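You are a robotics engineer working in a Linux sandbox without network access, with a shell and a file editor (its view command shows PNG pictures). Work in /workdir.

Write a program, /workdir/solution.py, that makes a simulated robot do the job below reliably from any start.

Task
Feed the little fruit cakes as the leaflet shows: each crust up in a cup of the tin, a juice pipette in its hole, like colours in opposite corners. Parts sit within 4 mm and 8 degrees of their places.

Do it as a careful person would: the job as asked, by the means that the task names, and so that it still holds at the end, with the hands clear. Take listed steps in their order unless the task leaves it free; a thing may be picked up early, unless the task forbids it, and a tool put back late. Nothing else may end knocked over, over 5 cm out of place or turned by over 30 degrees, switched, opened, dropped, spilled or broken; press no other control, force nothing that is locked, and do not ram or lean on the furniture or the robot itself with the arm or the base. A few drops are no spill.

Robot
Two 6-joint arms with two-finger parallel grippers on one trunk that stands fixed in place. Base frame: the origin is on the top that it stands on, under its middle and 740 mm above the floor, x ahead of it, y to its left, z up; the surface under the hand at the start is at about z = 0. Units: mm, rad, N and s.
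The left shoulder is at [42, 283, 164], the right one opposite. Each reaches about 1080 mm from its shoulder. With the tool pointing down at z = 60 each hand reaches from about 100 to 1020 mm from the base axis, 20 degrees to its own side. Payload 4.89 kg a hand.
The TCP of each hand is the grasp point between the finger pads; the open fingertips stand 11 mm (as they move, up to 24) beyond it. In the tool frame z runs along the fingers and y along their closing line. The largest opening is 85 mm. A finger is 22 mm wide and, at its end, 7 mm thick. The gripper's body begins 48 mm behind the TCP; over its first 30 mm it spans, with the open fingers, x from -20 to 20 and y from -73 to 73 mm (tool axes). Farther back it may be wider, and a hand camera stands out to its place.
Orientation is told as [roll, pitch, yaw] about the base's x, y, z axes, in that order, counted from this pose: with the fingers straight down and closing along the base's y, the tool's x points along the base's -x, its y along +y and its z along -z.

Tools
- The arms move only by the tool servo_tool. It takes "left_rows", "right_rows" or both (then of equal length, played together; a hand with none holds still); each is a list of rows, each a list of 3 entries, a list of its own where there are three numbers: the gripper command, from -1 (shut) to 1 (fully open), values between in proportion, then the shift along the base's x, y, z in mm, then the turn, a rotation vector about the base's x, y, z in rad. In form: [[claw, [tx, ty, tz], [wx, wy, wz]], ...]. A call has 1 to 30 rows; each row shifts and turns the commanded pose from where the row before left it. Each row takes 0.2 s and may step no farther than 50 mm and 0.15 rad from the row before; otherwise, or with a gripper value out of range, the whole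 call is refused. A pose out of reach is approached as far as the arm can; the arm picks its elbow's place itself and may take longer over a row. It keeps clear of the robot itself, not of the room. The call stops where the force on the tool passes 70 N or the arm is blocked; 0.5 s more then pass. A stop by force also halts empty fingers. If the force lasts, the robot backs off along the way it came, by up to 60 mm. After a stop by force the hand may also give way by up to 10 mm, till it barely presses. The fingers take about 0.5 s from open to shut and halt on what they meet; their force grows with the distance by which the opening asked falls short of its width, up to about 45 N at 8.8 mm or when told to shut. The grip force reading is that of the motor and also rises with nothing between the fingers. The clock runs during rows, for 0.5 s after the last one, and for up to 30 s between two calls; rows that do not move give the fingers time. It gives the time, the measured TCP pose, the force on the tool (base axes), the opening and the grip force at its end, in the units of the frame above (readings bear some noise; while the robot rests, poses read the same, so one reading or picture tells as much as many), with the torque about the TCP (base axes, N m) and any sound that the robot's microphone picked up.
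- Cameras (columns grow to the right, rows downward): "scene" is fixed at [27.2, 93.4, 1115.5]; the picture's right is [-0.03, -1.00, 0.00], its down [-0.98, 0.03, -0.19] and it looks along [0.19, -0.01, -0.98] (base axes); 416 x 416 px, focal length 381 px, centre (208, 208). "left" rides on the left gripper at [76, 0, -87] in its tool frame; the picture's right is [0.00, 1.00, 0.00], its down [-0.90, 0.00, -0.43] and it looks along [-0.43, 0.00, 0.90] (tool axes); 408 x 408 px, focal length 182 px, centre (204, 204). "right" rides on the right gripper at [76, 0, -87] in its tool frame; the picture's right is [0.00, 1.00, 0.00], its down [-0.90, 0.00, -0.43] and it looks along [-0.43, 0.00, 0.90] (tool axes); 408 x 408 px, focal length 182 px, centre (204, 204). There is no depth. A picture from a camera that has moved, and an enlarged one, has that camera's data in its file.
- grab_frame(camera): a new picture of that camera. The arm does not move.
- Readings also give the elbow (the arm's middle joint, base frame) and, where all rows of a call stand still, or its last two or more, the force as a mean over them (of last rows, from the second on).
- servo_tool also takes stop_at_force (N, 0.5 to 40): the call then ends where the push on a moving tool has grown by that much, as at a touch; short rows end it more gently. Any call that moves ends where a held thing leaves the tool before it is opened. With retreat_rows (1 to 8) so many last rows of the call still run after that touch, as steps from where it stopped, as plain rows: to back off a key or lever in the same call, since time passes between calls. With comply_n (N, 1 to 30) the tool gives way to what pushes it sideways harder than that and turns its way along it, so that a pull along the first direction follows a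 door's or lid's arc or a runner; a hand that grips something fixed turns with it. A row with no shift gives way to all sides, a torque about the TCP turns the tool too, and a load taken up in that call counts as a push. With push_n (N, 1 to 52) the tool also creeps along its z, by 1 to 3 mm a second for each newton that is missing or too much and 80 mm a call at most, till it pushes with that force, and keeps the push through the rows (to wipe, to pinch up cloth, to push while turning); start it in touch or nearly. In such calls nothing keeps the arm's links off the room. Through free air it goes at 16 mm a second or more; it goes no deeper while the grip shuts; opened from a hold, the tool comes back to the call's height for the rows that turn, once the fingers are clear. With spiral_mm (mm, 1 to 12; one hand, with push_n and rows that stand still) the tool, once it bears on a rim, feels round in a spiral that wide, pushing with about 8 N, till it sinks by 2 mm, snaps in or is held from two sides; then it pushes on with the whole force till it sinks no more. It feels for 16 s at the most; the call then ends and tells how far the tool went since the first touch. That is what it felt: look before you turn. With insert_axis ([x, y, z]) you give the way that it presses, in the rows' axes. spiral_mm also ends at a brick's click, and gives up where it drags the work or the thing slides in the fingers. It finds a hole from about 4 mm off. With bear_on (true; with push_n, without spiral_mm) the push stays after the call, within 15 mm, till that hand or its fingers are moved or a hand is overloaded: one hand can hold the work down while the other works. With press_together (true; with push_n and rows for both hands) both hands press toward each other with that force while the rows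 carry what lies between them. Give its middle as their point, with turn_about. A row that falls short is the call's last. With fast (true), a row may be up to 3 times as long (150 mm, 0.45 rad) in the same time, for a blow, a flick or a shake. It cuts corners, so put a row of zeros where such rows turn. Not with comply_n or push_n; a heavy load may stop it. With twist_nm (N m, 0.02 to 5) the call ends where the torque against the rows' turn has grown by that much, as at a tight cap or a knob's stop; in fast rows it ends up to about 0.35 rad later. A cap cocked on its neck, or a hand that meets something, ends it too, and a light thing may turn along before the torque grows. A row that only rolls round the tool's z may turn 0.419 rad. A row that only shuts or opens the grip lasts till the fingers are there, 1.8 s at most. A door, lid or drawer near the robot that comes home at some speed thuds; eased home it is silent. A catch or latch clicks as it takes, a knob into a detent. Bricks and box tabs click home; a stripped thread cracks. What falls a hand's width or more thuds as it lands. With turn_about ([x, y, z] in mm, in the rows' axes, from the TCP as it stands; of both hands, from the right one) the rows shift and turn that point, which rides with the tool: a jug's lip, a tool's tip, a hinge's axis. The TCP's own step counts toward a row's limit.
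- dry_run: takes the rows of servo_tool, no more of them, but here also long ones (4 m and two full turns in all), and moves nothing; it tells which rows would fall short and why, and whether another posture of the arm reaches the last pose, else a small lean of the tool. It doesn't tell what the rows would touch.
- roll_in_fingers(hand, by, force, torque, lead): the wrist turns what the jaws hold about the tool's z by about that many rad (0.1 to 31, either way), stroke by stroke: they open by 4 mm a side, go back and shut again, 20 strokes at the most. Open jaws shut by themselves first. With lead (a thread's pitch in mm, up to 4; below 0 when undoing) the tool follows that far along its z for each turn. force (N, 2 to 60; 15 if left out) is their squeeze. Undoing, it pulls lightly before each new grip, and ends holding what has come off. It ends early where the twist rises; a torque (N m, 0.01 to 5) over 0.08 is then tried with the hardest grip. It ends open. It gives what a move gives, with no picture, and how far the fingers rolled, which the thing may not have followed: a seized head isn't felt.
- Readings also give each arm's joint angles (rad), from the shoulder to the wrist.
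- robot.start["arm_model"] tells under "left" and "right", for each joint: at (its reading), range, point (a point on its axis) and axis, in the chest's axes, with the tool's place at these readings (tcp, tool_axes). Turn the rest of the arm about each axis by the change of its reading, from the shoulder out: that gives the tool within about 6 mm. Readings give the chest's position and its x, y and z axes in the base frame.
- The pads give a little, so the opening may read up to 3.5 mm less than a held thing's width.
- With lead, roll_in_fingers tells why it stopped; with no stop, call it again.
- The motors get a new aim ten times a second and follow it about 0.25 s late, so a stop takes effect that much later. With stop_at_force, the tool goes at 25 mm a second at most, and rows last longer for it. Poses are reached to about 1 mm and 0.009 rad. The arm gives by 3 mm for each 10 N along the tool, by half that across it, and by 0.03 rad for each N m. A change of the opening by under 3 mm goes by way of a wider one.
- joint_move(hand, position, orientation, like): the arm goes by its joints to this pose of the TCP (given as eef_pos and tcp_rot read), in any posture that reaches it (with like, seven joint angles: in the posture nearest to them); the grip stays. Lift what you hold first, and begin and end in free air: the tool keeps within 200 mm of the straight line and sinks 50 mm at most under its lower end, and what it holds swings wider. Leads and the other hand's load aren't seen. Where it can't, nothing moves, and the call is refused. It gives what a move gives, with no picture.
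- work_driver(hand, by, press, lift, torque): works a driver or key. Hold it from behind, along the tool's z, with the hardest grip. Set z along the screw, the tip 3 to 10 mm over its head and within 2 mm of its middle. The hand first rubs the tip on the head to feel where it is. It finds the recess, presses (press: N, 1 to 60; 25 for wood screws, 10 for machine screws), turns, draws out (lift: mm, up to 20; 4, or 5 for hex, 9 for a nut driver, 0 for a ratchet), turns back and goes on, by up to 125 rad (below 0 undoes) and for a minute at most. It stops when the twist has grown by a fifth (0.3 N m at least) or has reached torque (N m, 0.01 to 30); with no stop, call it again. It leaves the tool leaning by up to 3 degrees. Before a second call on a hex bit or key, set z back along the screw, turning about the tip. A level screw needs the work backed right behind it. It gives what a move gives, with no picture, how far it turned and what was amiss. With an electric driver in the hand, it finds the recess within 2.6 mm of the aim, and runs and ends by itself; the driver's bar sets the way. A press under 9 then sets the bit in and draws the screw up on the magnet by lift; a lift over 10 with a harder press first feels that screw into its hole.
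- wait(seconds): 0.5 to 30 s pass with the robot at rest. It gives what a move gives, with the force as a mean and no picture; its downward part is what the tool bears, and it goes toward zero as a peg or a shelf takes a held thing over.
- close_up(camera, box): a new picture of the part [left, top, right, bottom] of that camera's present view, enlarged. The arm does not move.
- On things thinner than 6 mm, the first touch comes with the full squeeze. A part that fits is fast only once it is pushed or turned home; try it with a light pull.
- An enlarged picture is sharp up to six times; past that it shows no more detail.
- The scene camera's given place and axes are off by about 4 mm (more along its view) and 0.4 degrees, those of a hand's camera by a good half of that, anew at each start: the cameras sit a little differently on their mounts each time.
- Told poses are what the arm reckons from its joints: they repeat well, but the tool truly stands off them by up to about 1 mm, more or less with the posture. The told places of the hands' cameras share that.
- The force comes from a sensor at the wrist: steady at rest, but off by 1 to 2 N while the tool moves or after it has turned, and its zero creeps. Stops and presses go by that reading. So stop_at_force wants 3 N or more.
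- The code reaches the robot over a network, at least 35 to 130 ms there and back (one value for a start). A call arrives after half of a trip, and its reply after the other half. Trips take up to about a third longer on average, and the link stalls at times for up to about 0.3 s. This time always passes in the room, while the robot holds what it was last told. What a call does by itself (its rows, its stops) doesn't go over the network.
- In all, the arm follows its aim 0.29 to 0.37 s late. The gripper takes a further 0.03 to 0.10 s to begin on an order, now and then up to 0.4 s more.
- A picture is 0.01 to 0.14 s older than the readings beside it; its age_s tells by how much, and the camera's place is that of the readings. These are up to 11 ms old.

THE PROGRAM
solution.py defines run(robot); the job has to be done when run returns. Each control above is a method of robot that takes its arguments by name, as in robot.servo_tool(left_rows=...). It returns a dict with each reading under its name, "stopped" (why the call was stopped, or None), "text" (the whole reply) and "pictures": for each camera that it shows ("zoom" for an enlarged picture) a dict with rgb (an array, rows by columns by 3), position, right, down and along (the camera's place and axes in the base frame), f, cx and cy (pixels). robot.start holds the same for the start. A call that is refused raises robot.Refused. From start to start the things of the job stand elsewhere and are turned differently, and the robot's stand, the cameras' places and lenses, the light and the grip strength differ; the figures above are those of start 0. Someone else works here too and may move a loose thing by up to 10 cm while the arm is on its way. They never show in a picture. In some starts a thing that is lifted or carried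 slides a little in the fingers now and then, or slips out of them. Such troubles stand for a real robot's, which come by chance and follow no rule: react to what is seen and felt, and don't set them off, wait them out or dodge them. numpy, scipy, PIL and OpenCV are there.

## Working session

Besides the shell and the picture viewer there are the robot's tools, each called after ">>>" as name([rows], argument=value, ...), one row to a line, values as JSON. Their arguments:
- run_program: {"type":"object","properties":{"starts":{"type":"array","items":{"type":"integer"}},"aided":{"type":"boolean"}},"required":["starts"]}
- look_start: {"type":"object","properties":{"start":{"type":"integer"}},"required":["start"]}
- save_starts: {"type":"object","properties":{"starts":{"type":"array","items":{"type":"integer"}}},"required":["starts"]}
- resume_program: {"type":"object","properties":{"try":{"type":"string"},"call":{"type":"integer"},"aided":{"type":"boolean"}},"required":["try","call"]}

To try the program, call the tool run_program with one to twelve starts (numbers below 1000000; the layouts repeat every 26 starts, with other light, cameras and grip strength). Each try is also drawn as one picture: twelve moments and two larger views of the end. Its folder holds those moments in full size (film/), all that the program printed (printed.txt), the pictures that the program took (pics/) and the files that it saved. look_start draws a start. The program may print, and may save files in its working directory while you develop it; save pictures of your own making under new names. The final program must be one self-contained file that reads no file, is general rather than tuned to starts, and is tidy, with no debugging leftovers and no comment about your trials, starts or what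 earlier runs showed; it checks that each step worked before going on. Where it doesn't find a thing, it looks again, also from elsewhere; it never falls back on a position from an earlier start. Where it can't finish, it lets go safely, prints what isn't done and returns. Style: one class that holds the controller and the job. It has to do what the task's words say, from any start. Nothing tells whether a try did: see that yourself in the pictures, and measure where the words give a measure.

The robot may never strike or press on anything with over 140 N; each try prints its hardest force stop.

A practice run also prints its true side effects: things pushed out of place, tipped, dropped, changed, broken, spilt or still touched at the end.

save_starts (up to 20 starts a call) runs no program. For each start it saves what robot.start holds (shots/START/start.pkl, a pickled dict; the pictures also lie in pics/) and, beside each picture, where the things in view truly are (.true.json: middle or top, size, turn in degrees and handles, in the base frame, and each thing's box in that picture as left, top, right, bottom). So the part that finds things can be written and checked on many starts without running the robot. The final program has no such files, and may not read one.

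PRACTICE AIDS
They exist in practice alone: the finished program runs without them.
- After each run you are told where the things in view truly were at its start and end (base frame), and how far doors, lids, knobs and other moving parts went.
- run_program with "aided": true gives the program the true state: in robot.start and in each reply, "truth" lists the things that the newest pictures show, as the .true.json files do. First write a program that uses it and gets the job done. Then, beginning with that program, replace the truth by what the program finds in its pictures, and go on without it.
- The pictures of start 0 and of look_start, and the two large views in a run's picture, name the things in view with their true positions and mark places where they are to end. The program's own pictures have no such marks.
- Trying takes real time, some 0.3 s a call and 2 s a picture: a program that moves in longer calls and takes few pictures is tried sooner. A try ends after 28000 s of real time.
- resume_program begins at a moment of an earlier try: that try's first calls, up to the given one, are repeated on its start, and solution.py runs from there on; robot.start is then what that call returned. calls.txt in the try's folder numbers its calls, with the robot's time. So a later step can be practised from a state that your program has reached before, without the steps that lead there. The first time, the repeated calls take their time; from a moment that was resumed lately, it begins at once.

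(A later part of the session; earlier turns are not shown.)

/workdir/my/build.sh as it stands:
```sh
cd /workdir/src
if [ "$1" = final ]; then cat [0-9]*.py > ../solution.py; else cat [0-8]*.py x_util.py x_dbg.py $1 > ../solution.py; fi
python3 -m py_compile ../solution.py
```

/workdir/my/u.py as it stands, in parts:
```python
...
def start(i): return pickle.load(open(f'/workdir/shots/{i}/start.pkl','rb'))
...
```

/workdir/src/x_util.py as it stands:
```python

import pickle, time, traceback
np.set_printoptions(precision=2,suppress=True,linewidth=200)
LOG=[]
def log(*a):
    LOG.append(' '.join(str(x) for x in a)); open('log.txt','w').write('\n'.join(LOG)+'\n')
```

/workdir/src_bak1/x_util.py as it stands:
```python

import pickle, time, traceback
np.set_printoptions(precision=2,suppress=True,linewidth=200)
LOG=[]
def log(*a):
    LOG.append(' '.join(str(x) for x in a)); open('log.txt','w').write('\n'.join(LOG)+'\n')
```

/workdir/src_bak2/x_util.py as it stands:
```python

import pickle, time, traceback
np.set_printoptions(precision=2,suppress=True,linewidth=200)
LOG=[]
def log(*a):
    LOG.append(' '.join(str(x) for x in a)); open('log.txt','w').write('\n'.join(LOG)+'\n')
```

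>>> save_starts(starts=[30100,30101,30102,30103,30104,30105,30106,30107,30108,30109,30110,30111,30112,30113,30114,30115,30116,30117,30118,30119])

```text
shots/30100: start.pkl, pics/000_scene.true.json, pics/000_right.true.json, pics/000_left.true.json
shots/30101: start.pkl, pics/000_scene.true.json, pics/000_right.true.json, pics/000_left.true.json
shots/30102: start.pkl, pics/000_scene.true.json, pics/000_right.true.json, pics/000_left.true.json
shots/30103: start.pkl, pics/000_scene.true.json, pics/000_right.true.json, pics/000_left.true.json
shots/30104: start.pkl, pics/000_scene.true.json, pics/000_right.true.json, pics/000_left.true.json
shots/30105: start.pkl, pics/000_scene.true.json, pics/000_right.true.json, pics/000_left.true.json
shots/30106: start.pkl, pics/000_scene.true.json, pics/000_right.true.json, pics/000_left.true.json
shots/30107: start.pkl, pics/000_scene.true.json, pics/000_right.true.json, pics/000_left.true.json
shots/30108: start.pkl, pics/000_scene.true.json, pics/000_right.true.json, pics/000_left.true.json
shots/30109: start.pkl, pics/000_scene.true.json, pics/000_right.true.json, pics/000_left.true.json
shots/30110: start.pkl, pics/000_scene.true.json, pics/000_right.true.json, pics/000_left.true.json
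shots/30111: start.pkl, pics/000_scene.true.json, pics/000_right.true.json, pics/000_left.true.json
shots/30112: start.pkl, pics/000_scene.true.json, pics/000_right.true.json, pics/000_left.true.json
shots/30113: start.pkl, pics/000_scene.true.json, pics/000_right.true.json, pics/000_left.true.json
shots/30114: start.pkl, pics/000_scene.true.json, pics/000_right.true.json, pics/000_left.true.json
shots/30115: start.pkl, pics/000_scene.true.json, pics/000_right.true.json, pics/000_left.true.json
shots/30116: start.pkl, pics/000_scene.true.json, pics/000_right.true.json, pics/000_left.true.json
shots/30117: start.pkl, pics/000_scene.true.json, pics/000_right.true.json, pics/000_left.true.json
shots/30118: start.pkl, pics/000_scene.true.json, pics/000_right.true.json, pics/000_left.true.json
shots/30119: start.pkl, pics/000_scene.true.json, pics/000_right.true.json, pics/000_left.true.json
```

>>> save_starts(starts=[30120,30121,30122,30123,30124,30125,30126,30127,30128,30129,30130,30131,30132,30133,30134,30135,30136,30137,30138,30139])

```text
start 30120: the simulator could not run this start; take another
shots/30121: start.pkl, pics/000_scene.true.json, pics/000_right.true.json, pics/000_left.true.json
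shots/30122: start.pkl, pics/000_scene.true.json, pics/000_right.true.json, pics/000_left.true.json
shots/30123: start.pkl, pics/000_scene.true.json, pics/000_right.true.json, pics/000_left.true.json
shots/30124: start.pkl, pics/000_scene.true.json, pics/000_right.true.json, pics/000_left.true.json
shots/30125: start.pkl, pics/000_scene.true.json, pics/000_right.true.json, pics/000_left.true.json
shots/30126: start.pkl, pics/000_scene.true.json, pics/000_right.true.json, pics/000_left.true.json
shots/30127: start.pkl, pics/000_scene.true.json, pics/000_right.true.json, pics/000_left.true.json
shots/30128: start.pkl, pics/000_scene.true.json, pics/000_right.true.json, pics/000_left.true.json
shots/30129: start.pkl, pics/000_scene.true.json, pics/000_right.true.json, pics/000_left.true.json
shots/30130: start.pkl, pics/000_scene.true.json, pics/000_right.true.json, pics/000_left.true.json
shots/30131: start.pkl, pics/000_scene.true.json, pics/000_right.true.json, pics/000_left.true.json
shots/30132: start.pkl, pics/000_scene.true.json, pics/000_right.true.json, pics/000_left.true.json
shots/30133: start.pkl, pics/000_scene.true.json, pics/000_right.true.json, pics/000_left.true.json
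shots/30134: start.pkl, pics/000_scene.true.json, pics/000_right.true.json, pics/000_left.true.json
shots/30135: start.pkl, pics/000_scene.true.json, pics/000_right.true.json, pics/000_left.true.json
shots/30136: start.pkl, pics/000_scene.true.json, pics/000_right.true.json, pics/000_left.true.json
shots/30137: start.pkl, pics/000_scene.true.json, pics/000_right.true.json, pics/000_left.true.json
shots/30138: start.pkl, pics/000_scene.true.json, pics/000_right.true.json, pics/000_left.true.json
shots/30139: start.pkl, pics/000_scene.true.json, pics/000_right.true.json, pics/000_left.true.json
```

>>> save_starts(starts=[30140,30141,30142,30143,30144,30145,30146,30147,30148,30149,30150,30151,30152,30153,30154,30155,30156,30157,30158,7801])

```text
shots/30140: start.pkl, pics/000_scene.true.json, pics/000_right.true.json, pics/000_left.true.json
shots/30141: start.pkl, pics/000_scene.true.json, pics/000_right.true.json, pics/000_left.true.json
shots/30142: start.pkl, pics/000_scene.true.json, pics/000_right.true.json, pics/000_left.true.json
shots/30143: start.pkl, pics/000_scene.true.json, pics/000_right.true.json, pics/000_left.true.json
shots/30144: start.pkl, pics/000_scene.true.json, pics/000_right.true.json, pics/000_left.true.json
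shots/30145: start.pkl, pics/000_scene.true.json, pics/000_right.true.json, pics/000_left.true.json
shots/30146: start.pkl, pics/000_scene.true.json, pics/000_right.true.json, pics/000_left.true.json
shots/30147: start.pkl, pics/000_scene.true.json, pics/000_right.true.json, pics/000_left.true.json
shots/30148: start.pkl, pics/000_scene.true.json, pics/000_right.true.json, pics/000_left.true.json
shots/30149: start.pkl, pics/000_scene.true.json, pics/000_right.true.json, pics/000_left.true.json
shots/30150: start.pkl, pics/000_scene.true.json, pics/000_right.true.json, pics/000_left.true.json
shots/30151: start.pkl, pics/000_scene.true.json, pics/000_right.true.json, pics/000_left.true.json
shots/30152: start.pkl, pics/000_scene.true.json, pics/000_right.true.json, pics/000_left.true.json
shots/30153: start.pkl, pics/000_scene.true.json, pics/000_right.true.json, pics/000_left.true.json
shots/30154: start.pkl, pics/000_scene.true.json, pics/000_right.true.json, pics/000_left.true.json
shots/30155: start.pkl, pics/000_scene.true.json, pics/000_right.true.json, pics/000_left.true.json
shots/30156: start.pkl, pics/000_scene.true.json, pics/000_right.true.json, pics/000_left.true.json
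shots/30157: start.pkl, pics/000_scene.true.json, pics/000_right.true.json, pics/000_left.true.json
shots/30158: start.pkl, pics/000_scene.true.json, pics/000_right.true.json, pics/000_left.true.json
shots/7801: start.pkl, pics/000_scene.true.json, pics/000_right.true.json, pics/000_left.true.json
```

```bash
cd /workdir/my && cat > t22.py <<'EOF'
from u import *
ids=list(range(30000,30159))+[7801]; F=[]
for i in ids:
    im=start(i)['pictures']['left']['rgb']; px=im.reshape(-1,3).astype(np.float32); p=px[np.ptp(px,axis=1)<.35*px.max(1)]; b=p.mean(1); w=np.median(p[b>.6*np.percentile(b,97)],0)
    g=im.mean(2).astype(np.float32); gb=cv2.GaussianBlur(g,(0,0),2); hp=g-cv2.GaussianBlur(g,(0,0),1)
    noise=np.median(np.abs(hp[370:400,150:260])); black=np.median(g[370:400,150:260])
    gr=lambda a:np.percentile(np.hypot(*np.gradient(a)),99.5)
    F.append([w.mean(),w[0]/w[2],w[1]*2/(w[0]+w[2]),noise,gr(g)/gr(gb),np.median(g[:100])/w.mean(),start(i)['pictures']['left']['f']])
F=np.array(F)
for j,n in enumerate('white r/b green noise sharp table f'.split()):
    o=np.argsort(F[:,j]); print(n,'med %.2f 7801 %.2f'%(np.median(F[:,j]),F[-1,j]),' low',[(ids[k],round(float(F[k,j]),2)) for k in o[:3]],'high',[(ids[k],round(float(F[k,j]),2)) for k in o[-3:]])
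EOF
python3 t22.py; cat t21.out | cut -c1-150 | tail -n +6
```

```text
== bright 47 min scores [0.88 0.65 0.72 0.95] min fit [0.56 0.48 0.36]
   019_start42 ['cake miss0 false1']
== blue 47 min scores [0.86 0.69 0.72 0.97] min fit [0.63 0.49 0.42]
   019_start42 ['cake miss0 false1']
== red 47 min scores [0.86 0.7  0.73 0.97] min fit [0.62 0.49 0.42]
   019_start42 ['cake miss0 false1']Traceback (most recent call last):
  File "/workdir/my/t22.py", line 4, in <module>
    im=start(i)['pictures']['left']['rgb']; px=im.reshape(-1,3).astype(np.float32); p=px[np.ptp(px,axis=1)<.35*px.max(1)]; b=p.mean(1); w=np.median(p[b>.6*np.percentile(b,97)],0)
       ~~~~~^^^
  File "/workdir/my/u.py", line 3, in start
    def start(i): return pickle.load(open(f'/workdir/shots/{i}/start.pkl','rb'))
                                     ~~~~^^^^^^^^^^^^^^^^^^^^^^^^^^^^^^^^^^^^^^
FileNotFoundError: [Errno 2] No such file or directory: '/workdir/shots/30120/start.pkl'
```

```bash
cd /workdir/my && sed -i 's/; F=\[\]/; ids.remove(30120); F=[]/' t22.py && python3 t22.py; bash build.sh
```

```text
white med 182.67 7801 187.33  low [(30088, 125.33), (30079, 141.0), (30051, 145.67)] high [(30009, 225.0), (30011, 226.67), (30038, 227.0)]
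r/b med 1.01 7801 0.92  low [(30011, 0.76), (30001, 0.85), (30064, 0.87)] high [(30079, 1.17), (30093, 1.21), (30131, 1.21)]
green med 0.99 7801 0.99  low [(30135, 0.95), (30028, 0.96), (30148, 0.96)] high [(30079, 1.02), (30150, 1.02), (30011, 1.04)]
noise med 0.62 7801 0.42  low [(30051, 0.29), (30073, 0.3), (30048, 0.3)] high [(30135, 1.18), (30132, 1.18), (30047, 1.19)]
sharp med 2.93 7801 4.09  low [(30105, 1.99), (30022, 2.01), (30060, 2.01)] high [(30139, 4.03), (7801, 4.09), (30122, 4.1)]
table med 0.34 7801 0.31  low [(30079, 0.21), (30047, 0.21), (30057, 0.22)] high [(30145, 0.88), (30119, 0.92), (30019, 1.03)]
f med 181.60 7801 181.60  low [(30000, 181.6), (30001, 181.6), (30002, 181.6)] high [(30157, 181.6), (30158, 181.6), (7801, 181.6)]
```

>>> run_program(starts=[7801,30088,30079,30011,30038,30001,30131,30135,30047,30105,30122,30022])

```text
start 7801: the program ran to its end; ended at 436 s after 269 calls; force stops 0; side effects: none; picture: runs/040_start7801/film.png
truly, at the start (base frame, mm): four cup tin middle [306.0, -21.0, 14.0], turned -88.0 degrees; little fruit cake middle [290.0, 239.0, 43.0], turned -36.0 degrees; little fruit cake middle [106.0, -96.0, 25.0], turned 78.0 degrees; little fruit cake middle [123.0, 147.0, 25.0], turned 9.0 degrees; apple juice pipette middle [356.0, -170.0, 37.0], turned -86.0 degrees; little fruit cake middle [447.0, 298.0, 26.0], turned -83.0 degrees; grape juice pipette middle [311.0, -175.0, 37.0], turned -86.0 degrees; cake feeding leaflet middle [556.0, -69.0, 133.0], turned -86.0 degrees; pipette rack middle [290.0, -176.0, 15.0], turned -86.0 degrees
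truly, at the end (base frame, mm): four cup tin middle [306.0, -21.0, 14.0], turned -88.0 degrees; little fruit cake middle [346.0, 23.0, 27.0], turned -51.0 degrees; apple juice pipette middle [261.0, 19.0, 55.0], turned -71.0 degrees; little fruit cake middle [350.0, -60.0, 27.0], turned 108.0 degrees; grape juice pipette middle [266.0, -66.0, 55.0], turned -71.0 degrees; little fruit cake middle [265.0, -65.0, 27.0], turned 70.0 degrees; apple juice pipette middle [350.0, -61.0, 55.0], turned -70.0 degrees; little fruit cake middle [262.0, 19.0, 27.0], turned -59.0 degrees; grape juice pipette middle [346.0, 22.0, 55.0], turned -72.0 degrees
Done: four cakes in the tin, each with its pipette.

start 30088: the program ran to its end; ended at 378 s after 253 calls; force stops 0; side effects: none; picture: runs/040_start30088/film.png
truly, at the start (base frame, mm): four cup tin middle [354.0, -24.0, 14.0], turned -87.0 degrees; little fruit cake middle [335.0, 129.0, 26.0], turned 95.0 degrees; apple juice pipette middle [269.0, -189.0, 37.0], turned -76.0 degrees; little fruit cake middle [178.0, 1.0, 25.0], turned -73.0 degrees; grape juice pipette middle [312.0, -178.0, 37.0], turned -76.0 degrees; little fruit cake middle [166.0, -119.0, 25.0], turned 70.0 degrees; apple juice pipette middle [398.0, -156.0, 37.0], turned -76.0 degrees; little fruit cake middle [273.0, 272.0, 43.0], turned -144.0 degrees; grape juice pipette middle [355.0, -168.0, 37.0], turned -76.0 degrees; cake feeding leaflet middle [585.0, 79.0, 133.0], turned -96.0 degrees; pipette rack middle [334.0, -172.0, 15.0], turned -76.0 degrees
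truly, at the end (base frame, mm): four cup tin middle [354.0, -24.0, 14.0], turned -87.0 degrees; little fruit cake middle [311.0, 15.0, 27.0], turned -13.0 degrees; apple juice pipette middle [399.0, -64.0, 55.0], turned -61.0 degrees; little fruit cake middle [395.0, 20.0, 27.0], turned -58.0 degrees; grape juice pipette middle [315.0, -68.0, 55.0], turned -61.0 degrees; little fruit cake middle [398.0, -64.0, 27.0], turned 100.0 degrees; apple juice pipette middle [311.0, 15.0, 55.0], turned -78.0 degrees; little fruit cake middle [314.0, -69.0, 27.0], turned 171.0 degrees; grape juice pipette middle [395.0, 20.0, 55.0], turned -62.0 degrees
Done: four cakes in the tin, each with its pipette.

start 30079: the program ran to its end; ended at 453 s after 280 calls; force stops 0; side effects: none; picture: runs/040_start30079/film.png
truly, at the start (base frame, mm): four cup tin middle [310.0, 62.0, 14.0], turned -92.0 degrees; little fruit cake middle [171.0, 228.0, 25.0], turned 146.0 degrees; little fruit cake middle [378.0, 230.0, 43.0], turned 23.0 degrees; little fruit cake middle [373.0, 395.0, 25.0], turned 101.0 degrees; cake feeding leaflet middle [576.0, 20.0, 133.0], turned -94.0 degrees; cooling board middle [332.0, 279.0, 9.0], turned -98.0 degrees
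truly, at the end (base frame, mm): four cup tin middle [310.0, 62.0, 14.0], turned -92.0 degrees; little fruit cake middle [353.0, 101.0, 27.0], turned 101.0 degrees; apple juice pipette middle [268.0, 103.0, 55.0], turned -89.0 degrees; little fruit cake middle [351.0, 17.0, 27.0], turned -7.0 degrees; grape juice pipette middle [353.0, 102.0, 55.0], turned -74.0 degrees; little fruit cake middle [268.0, 104.0, 27.0], turned 98.0 degrees; apple juice pipette middle [350.0, 17.0, 55.0], turned -88.0 degrees; little fruit cake middle [267.0, 21.0, 27.0], turned 41.0 degrees; grape juice pipette middle [267.0, 20.0, 55.0], turned -104.0 degrees
Done: four cakes in the tin, each with its pipette.

start 30011: the program ran to its end; ended at 410 s after 266 calls; force stops 0; side effects: none; picture: runs/040_start30011/film.png
truly, at the start (base frame, mm): four cup tin middle [336.0, 32.0, 14.0], turned -97.0 degrees; little fruit cake middle [194.0, 239.0, 25.0], turned 51.0 degrees; grape juice pipette middle [251.0, -169.0, 37.0], turned -74.0 degrees; little fruit cake middle [407.0, 281.0, 43.0], turned -31.0 degrees; apple juice pipette middle [335.0, -143.0, 37.0], turned -74.0 degrees; little fruit cake middle [217.0, 363.0, 25.0], turned -4.0 degrees; grape juice pipette middle [293.0, -157.0, 37.0], turned -74.0 degrees; cake feeding leaflet middle [601.0, -23.0, 133.0], turned -83.0 degrees; pipette rack middle [272.0, -162.0, 15.0], turned -74.0 degrees; cooling board middle [322.0, 247.0, 9.0], turned -96.0 degrees
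truly, at the end (base frame, mm): four cup tin middle [336.0, 32.0, 14.0], turned -97.0 degrees; little fruit cake middle [289.0, -5.0, 27.0], turned -54.0 degrees; apple juice pipette middle [372.0, -16.0, 55.0], turned -59.0 degrees; little fruit cake middle [372.0, -17.0, 27.0], turned 85.0 degrees; grape juice pipette middle [288.0, -5.0, 55.0], turned -59.0 degrees; little fruit cake middle [383.0, 68.0, 27.0], turned -61.0 degrees; apple juice pipette middle [299.0, 77.0, 55.0], turned -59.0 degrees; little fruit cake middle [299.0, 78.0, 27.0], turned 147.0 degrees; grape juice pipette middle [383.0, 69.0, 55.0], turned -61.0 degrees
Done: four cakes in the tin, each with its pipette.

start 30038: the program ran to its end; ended at 400 s after 269 calls; force stops 0; side effects: none; picture: runs/040_start30038/film.png
truly, at the start (base frame, mm): four cup tin middle [268.0, 34.0, 14.0], turned -95.0 degrees; little fruit cake middle [464.0, 288.0, 26.0], turned -85.0 degrees; apple juice pipette middle [212.0, -124.0, 37.0], turned -105.0 degrees; little fruit cake middle [320.0, 190.0, 43.0], turned -34.0 degrees; grape juice pipette middle [255.0, -135.0, 37.0], turned -105.0 degrees; little fruit cake middle [279.0, 292.0, 43.0], turned 29.0 degrees; apple juice pipette middle [341.0, -156.0, 37.0], turned -105.0 degrees; little fruit cake middle [178.0, 257.0, 25.0], turned 21.0 degrees; grape juice pipette middle [298.0, -146.0, 37.0], turned -105.0 degrees; cake feeding leaflet middle [580.0, 58.0, 133.0], turned -95.0 degrees; cooling board middle [315.0, 235.0, 9.0], turned -90.0 degrees
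truly, at the end (base frame, mm): four cup tin middle [268.0, 34.0, 14.0], turned -95.0 degrees; little fruit cake middle [228.0, 79.0, 27.0], turned 138.0 degrees; apple juice pipette middle [229.0, 79.0, 55.0], turned -90.0 degrees; little fruit cake middle [306.0, -11.0, 27.0], turned -64.0 degrees; grape juice pipette middle [314.0, 72.0, 55.0], turned -87.0 degrees; little fruit cake middle [314.0, 72.0, 27.0], turned 0.0 degrees; apple juice pipette middle [307.0, -11.0, 55.0], turned -104.0 degrees; little fruit cake middle [221.0, -4.0, 27.0], turned 108.0 degrees; grape juice pipette middle [222.0, -5.0, 55.0], turned -105.0 degrees
Done: four cakes in the tin, each with its pipette.

start 30001: the program ran to its end; ended at 512 s after 323 calls; force stops 0; side effects: none; picture: runs/040_start30001/film.png
truly, at the start (base frame, mm): four cup tin middle [310.0, 62.0, 14.0], turned -92.0 degrees; little fruit cake middle [171.0, 228.0, 25.0], turned 146.0 degrees; apple juice pipette middle [276.0, -98.0, 37.0], turned -104.0 degrees; little fruit cake middle [378.0, 231.0, 43.0], turned 23.0 degrees; grape juice pipette middle [318.0, -109.0, 37.0], turned -104.0 degrees; little fruit cake middle [270.0, 456.0, 26.0], turned 22.0 degrees; apple juice pipette middle [404.0, -129.0, 37.0], turned -104.0 degrees; little fruit cake middle [373.0, 395.0, 25.0], turned 101.0 degrees; grape juice pipette middle [361.0, -119.0, 37.0], turned -104.0 degrees; cake feeding leaflet middle [576.0, 20.0, 133.0], turned -94.0 degrees; pipette rack middle [340.0, -114.0, 15.0], turned -104.0 degrees; cooling board middle [331.0, 279.0, 9.0], turned -98.0 degrees
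truly, at the end (base frame, mm): four cup tin middle [310.0, 62.0, 14.0], turned -92.0 degrees; little fruit cake middle [354.0, 103.0, 27.0], turned 100.0 degrees; apple juice pipette middle [268.0, 106.0, 55.0], turned -89.0 degrees; little fruit cake middle [350.0, 18.0, 27.0], turned -25.0 degrees; grape juice pipette middle [354.0, 103.0, 55.0], turned -74.0 degrees; little fruit cake middle [269.0, 106.0, 27.0], turned 97.0 degrees; apple juice pipette middle [350.0, 18.0, 55.0], turned -104.0 degrees; little fruit cake middle [266.0, 22.0, 27.0], turned 41.0 degrees; grape juice pipette middle [267.0, 22.0, 55.0], turned -104.0 degrees
Done: four cakes in the tin, each with its pipette.

start 30131: the program ran to its end; ended at 438 s after 278 calls; force stops 0; side effects: none; picture: runs/040_start30131/film.png
truly, at the start (base frame, mm): four cup tin middle [310.0, 62.0, 14.0], turned -92.0 degrees; little fruit cake middle [171.0, 228.0, 25.0], turned 146.0 degrees; little fruit cake middle [378.0, 230.0, 43.0], turned 23.0 degrees; little fruit cake middle [271.0, 456.0, 26.0], turned 22.0 degrees; apple juice pipette middle [404.0, -129.0, 37.0], turned -104.0 degrees; little fruit cake middle [373.0, 395.0, 25.0], turned 101.0 degrees; grape juice pipette middle [361.0, -119.0, 37.0], turned -104.0 degrees; cake feeding leaflet middle [576.0, 20.0, 133.0], turned -94.0 degrees; cooling board middle [332.0, 279.0, 9.0], turned -98.0 degrees; pipette rack middle [340.0, -114.0, 15.0], turned -104.0 degrees
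truly, at the end (base frame, mm): four cup tin middle [310.0, 62.0, 14.0], turned -92.0 degrees; little fruit cake middle [352.0, 103.0, 27.0], turned 86.0 degrees; apple juice pipette middle [269.0, 105.0, 55.0], turned -89.0 degrees; little fruit cake middle [350.0, 18.0, 27.0], turned -8.0 degrees; grape juice pipette middle [353.0, 103.0, 55.0], turned -88.0 degrees; little fruit cake middle [269.0, 104.0, 27.0], turned 88.0 degrees; apple juice pipette middle [350.0, 18.0, 55.0], turned -104.0 degrees; little fruit cake middle [267.0, 22.0, 27.0], turned 36.0 degrees; grape juice pipette middle [267.0, 22.0, 55.0], turned -104.0 degrees
Done: four cakes in the tin, each with its pipette.

start 30135: the program ran to its end; ended at 415 s after 261 calls; force stops 0; side effects: none; picture: runs/040_start30135/film.png
truly, at the start (base frame, mm): four cup tin middle [306.0, -21.0, 14.0], turned -88.0 degrees; little fruit cake middle [290.0, 239.0, 43.0], turned -36.0 degrees; apple juice pipette middle [224.0, -181.0, 37.0], turned -86.0 degrees; little fruit cake middle [106.0, -96.0, 25.0], turned 78.0 degrees; grape juice pipette middle [268.0, -178.0, 37.0], turned -86.0 degrees; little fruit cake middle [123.0, 147.0, 25.0], turned 9.0 degrees; apple juice pipette middle [356.0, -170.0, 37.0], turned -86.0 degrees; little fruit cake middle [447.0, 298.0, 26.0], turned -83.0 degrees; grape juice pipette middle [311.0, -175.0, 37.0], turned -86.0 degrees; cake feeding leaflet middle [556.0, -69.0, 133.0], turned -86.0 degrees; pipette rack middle [290.0, -176.0, 15.0], turned -86.0 degrees; cooling board middle [299.0, 216.0, 9.0], turned -83.0 degrees
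truly, at the end (base frame, mm): four cup tin middle [306.0, -21.0, 14.0], turned -88.0 degrees; little fruit cake middle [346.0, 22.0, 27.0], turned -50.0 degrees; apple juice pipette middle [261.0, 19.0, 55.0], turned -70.0 degrees; little fruit cake middle [349.0, -61.0, 27.0], turned 113.0 degrees; grape juice pipette middle [265.0, -66.0, 55.0], turned -71.0 degrees; little fruit cake middle [266.0, -65.0, 27.0], turned 73.0 degrees; apple juice pipette middle [349.0, -61.0, 55.0], turned -71.0 degrees; little fruit cake middle [262.0, 19.0, 27.0], turned -59.0 degrees; grape juice pipette middle [346.0, 21.0, 55.0], turned -70.0 degrees
Done: four cakes in the tin, each with its pipette.

start 30047: the program ran to its end; ended at 415 s after 253 calls; force stops 0; side effects: none; picture: runs/040_start30047/film.png
truly, at the start (base frame, mm): four cup tin middle [326.0, 71.0, 14.0], turned 94.0 degrees; little fruit cake middle [251.0, 346.0, 43.0], turned 106.0 degrees; little fruit cake middle [243.0, 214.0, 33.0], turned 89.0 degrees; little fruit cake middle [390.0, 276.0, 43.0], turned 81.0 degrees; little fruit cake middle [366.0, 436.0, 25.0], turned 20.0 degrees; cake feeding leaflet middle [594.0, 130.0, 133.0], turned -88.0 degrees; cooling board middle [337.0, 304.0, 9.0], turned -73.0 degrees
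truly, at the end (base frame, mm): four cup tin middle [326.0, 71.0, 14.0], turned 94.0 degrees; little fruit cake middle [286.0, 26.0, 27.0], turned 15.0 degrees; apple juice pipette middle [371.0, 31.0, 55.0], turned -44.0 degrees; little fruit cake middle [370.0, 31.0, 27.0], turned 160.0 degrees; grape juice pipette middle [286.0, 25.0, 55.0], turned -66.0 degrees; little fruit cake middle [365.0, 114.0, 27.0], turned 51.0 degrees; apple juice pipette middle [282.0, 111.0, 55.0], turned -60.0 degrees; little fruit cake middle [282.0, 111.0, 27.0], turned -40.0 degrees; grape juice pipette middle [364.0, 114.0, 55.0], turned -45.0 degrees
Done: four cakes in the tin, each with its pipette.

start 30105: the program ran to its end; ended at 430 s after 278 calls; force stops 0; side effects: none; picture: runs/040_start30105/film.png
truly, at the start (base frame, mm): four cup tin middle [310.0, 62.0, 14.0], turned -92.0 degrees; little fruit cake middle [171.0, 228.0, 25.0], turned 146.0 degrees; apple juice pipette middle [276.0, -98.0, 37.0], turned -104.0 degrees; little fruit cake middle [378.0, 231.0, 43.0], turned 23.0 degrees; grape juice pipette middle [318.0, -109.0, 37.0], turned -104.0 degrees; little fruit cake middle [270.0, 456.0, 26.0], turned 22.0 degrees; apple juice pipette middle [404.0, -129.0, 37.0], turned -104.0 degrees; little fruit cake middle [373.0, 395.0, 25.0], turned 101.0 degrees; grape juice pipette middle [361.0, -119.0, 37.0], turned -104.0 degrees; cake feeding leaflet middle [576.0, 20.0, 133.0], turned -94.0 degrees; pipette rack middle [340.0, -114.0, 15.0], turned -104.0 degrees; cooling board middle [331.0, 279.0, 9.0], turned -98.0 degrees
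truly, at the end (base frame, mm): four cup tin middle [310.0, 62.0, 14.0], turned -92.0 degrees; little fruit cake middle [352.0, 103.0, 27.0], turned 86.0 degrees; apple juice pipette middle [268.0, 106.0, 55.0], turned -90.0 degrees; little fruit cake middle [350.0, 18.0, 27.0], turned -8.0 degrees; grape juice pipette middle [352.0, 103.0, 55.0], turned -74.0 degrees; little fruit cake middle [269.0, 106.0, 27.0], turned 107.0 degrees; apple juice pipette middle [350.0, 19.0, 55.0], turned -89.0 degrees; little fruit cake middle [266.0, 21.0, 27.0], turned 41.0 degrees; grape juice pipette middle [266.0, 21.0, 55.0], turned -104.0 degrees
Done: four cakes in the tin, each with its pipette.

start 30122: the program ran to its end; ended at 423 s after 274 calls; force stops 0; side effects: none; picture: runs/040_start30122/film.png
truly, at the start (base frame, mm): four cup tin middle [354.0, 133.0, 14.0], turned -171.0 degrees; little fruit cake middle [222.0, 480.0, 26.0], turned 39.0 degrees; apple juice pipette middle [284.0, -61.0, 37.0], turned -78.0 degrees; little fruit cake middle [154.0, 281.0, 25.0], turned -116.0 degrees; grape juice pipette middle [327.0, -51.0, 37.0], turned -78.0 degrees; little fruit cake middle [204.0, 114.0, 25.0], turned 86.0 degrees; apple juice pipette middle [413.0, -32.0, 37.0], turned -78.0 degrees; little fruit cake middle [210.0, 191.0, 25.0], turned -88.0 degrees; grape juice pipette middle [370.0, -42.0, 37.0], turned -78.0 degrees; cake feeding leaflet middle [606.0, 96.0, 133.0], turned -89.0 degrees; cooling board middle [356.0, 350.0, 9.0], turned -90.0 degrees; pipette rack middle [349.0, -46.0, 15.0], turned -78.0 degrees
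truly, at the end (base frame, mm): four cup tin middle [354.0, 133.0, 14.0], turned -171.0 degrees; little fruit cake middle [305.0, 168.0, 27.0], turned 74.0 degrees; apple juice pipette middle [403.0, 97.0, 55.0], turned -46.0 degrees; little fruit cake middle [319.0, 85.0, 27.0], turned 139.0 degrees; grape juice pipette middle [318.0, 85.0, 55.0], turned -64.0 degrees; little fruit cake middle [403.0, 98.0, 27.0], turned 102.0 degrees; apple juice pipette middle [305.0, 168.0, 55.0], turned -64.0 degrees; little fruit cake middle [388.0, 181.0, 27.0], turned -74.0 degrees; grape juice pipette middle [389.0, 181.0, 55.0], turned -49.0 degrees
Done: four cakes in the tin, each with its pipette.

start 30022: the program ran to its end; ended at 441 s after 277 calls; force stops 0; side effects: none; picture: runs/040_start30022/film.png
truly, at the start (base frame, mm): four cup tin middle [187.0, 76.0, 14.0], turned -79.0 degrees; little fruit cake middle [438.0, 347.0, 26.0], turned 96.0 degrees; apple juice pipette middle [224.0, -123.0, 37.0], turned -71.0 degrees; little fruit cake middle [368.0, 155.0, 25.0], turned 91.0 degrees; grape juice pipette middle [265.0, -109.0, 37.0], turned -71.0 degrees; little fruit cake middle [228.0, 412.0, 25.0], turned 32.0 degrees; apple juice pipette middle [349.0, -79.0, 37.0], turned -71.0 degrees; little fruit cake middle [172.0, 321.0, 25.0], turned 135.0 degrees; grape juice pipette middle [307.0, -95.0, 37.0], turned -71.0 degrees; cake feeding leaflet middle [568.0, 238.0, 133.0], turned -87.0 degrees; cooling board middle [315.0, 285.0, 9.0], turned -90.0 degrees; pipette rack middle [287.0, -101.0, 15.0], turned -71.0 degrees
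truly, at the end (base frame, mm): four cup tin middle [187.0, 76.0, 14.0], turned -79.0 degrees; little fruit cake middle [138.0, 108.0, 27.0], turned 19.0 degrees; apple juice pipette middle [138.0, 108.0, 55.0], turned -55.0 degrees; little fruit cake middle [237.0, 42.0, 27.0], turned 61.0 degrees; grape juice pipette middle [153.0, 25.0, 55.0], turned -70.0 degrees; little fruit cake middle [154.0, 25.0, 27.0], turned 92.0 degrees; apple juice pipette middle [237.0, 42.0, 55.0], turned -71.0 degrees; little fruit cake middle [218.0, 124.0, 27.0], turned -120.0 degrees; grape juice pipette middle [219.0, 123.0, 55.0], turned -55.0 degrees
Done: four cakes in the tin, each with its pipette.
```

```bash
cd /workdir/my; cat t21.out | cut -c1-150 | tail -n +12 | grep -v "019_start42 \['cake miss0 false1'\]"
```

```text
== green 47 min scores [0.85 0.69 0.73 0.97] min fit [0.63 0.5  0.42]
== noise 47 min scores [0.86 0.69 0.71 0.97] min fit [0.64 0.5  0.42]
```

```bash
cd /workdir; cat my/t21.out | tail -40; pgrep -af t21; bash my/build.sh final; wc solution.py; awk 'length>120' solution.py | wc -l; grep -n "^class \|^def \|^import\|^from" solution.py; grep -n "open(\|imwrite\|\.save\|pickle\|truth\|DEBUG" solution.py
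```

```text
== none 47 min scores [0.86 0.69 0.73 0.97] min fit [0.63 0.49 0.42]
   019_start42 ['cake miss0 false1']
== dark 47 min scores [0.83 0.72 0.73 0.98] min fit [0.69 0.46 0.42]
   019_start42 ['cake miss0 false1']
   025_start76 ['rack 1.6']
== bright 47 min scores [0.88 0.65 0.72 0.95] min fit [0.56 0.48 0.36]
   019_start42 ['cake miss0 false1']
== blue 47 min scores [0.86 0.69 0.72 0.97] min fit [0.63 0.49 0.42]
   019_start42 ['cake miss0 false1']
== red 47 min scores [0.86 0.7  0.73 0.97] min fit [0.62 0.49 0.42]
   019_start42 ['cake miss0 false1']
== green 47 min scores [0.85 0.69 0.73 0.97] min fit [0.63 0.5  0.42]
   019_start42 ['cake miss0 false1']
== noise 47 min scores [0.86 0.69 0.71 0.97] min fit [0.64 0.5  0.42]
   019_start42 ['cake miss0 false1']
 1522 10099 88171 solution.py
0
5:import itertools
6:from contextlib import suppress
7:from types import SimpleNamespace as Record
9:import cv2
10:import numpy as np
11:from scipy import ndimage
12:from scipy.optimize import least_squares
13:from scipy.sparse.csgraph import dijkstra
14:from scipy.spatial.distance import cdist
15:from scipy.spatial.transform import Rotation
103:class CakeFeeder:
1521:def run(robot):
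```

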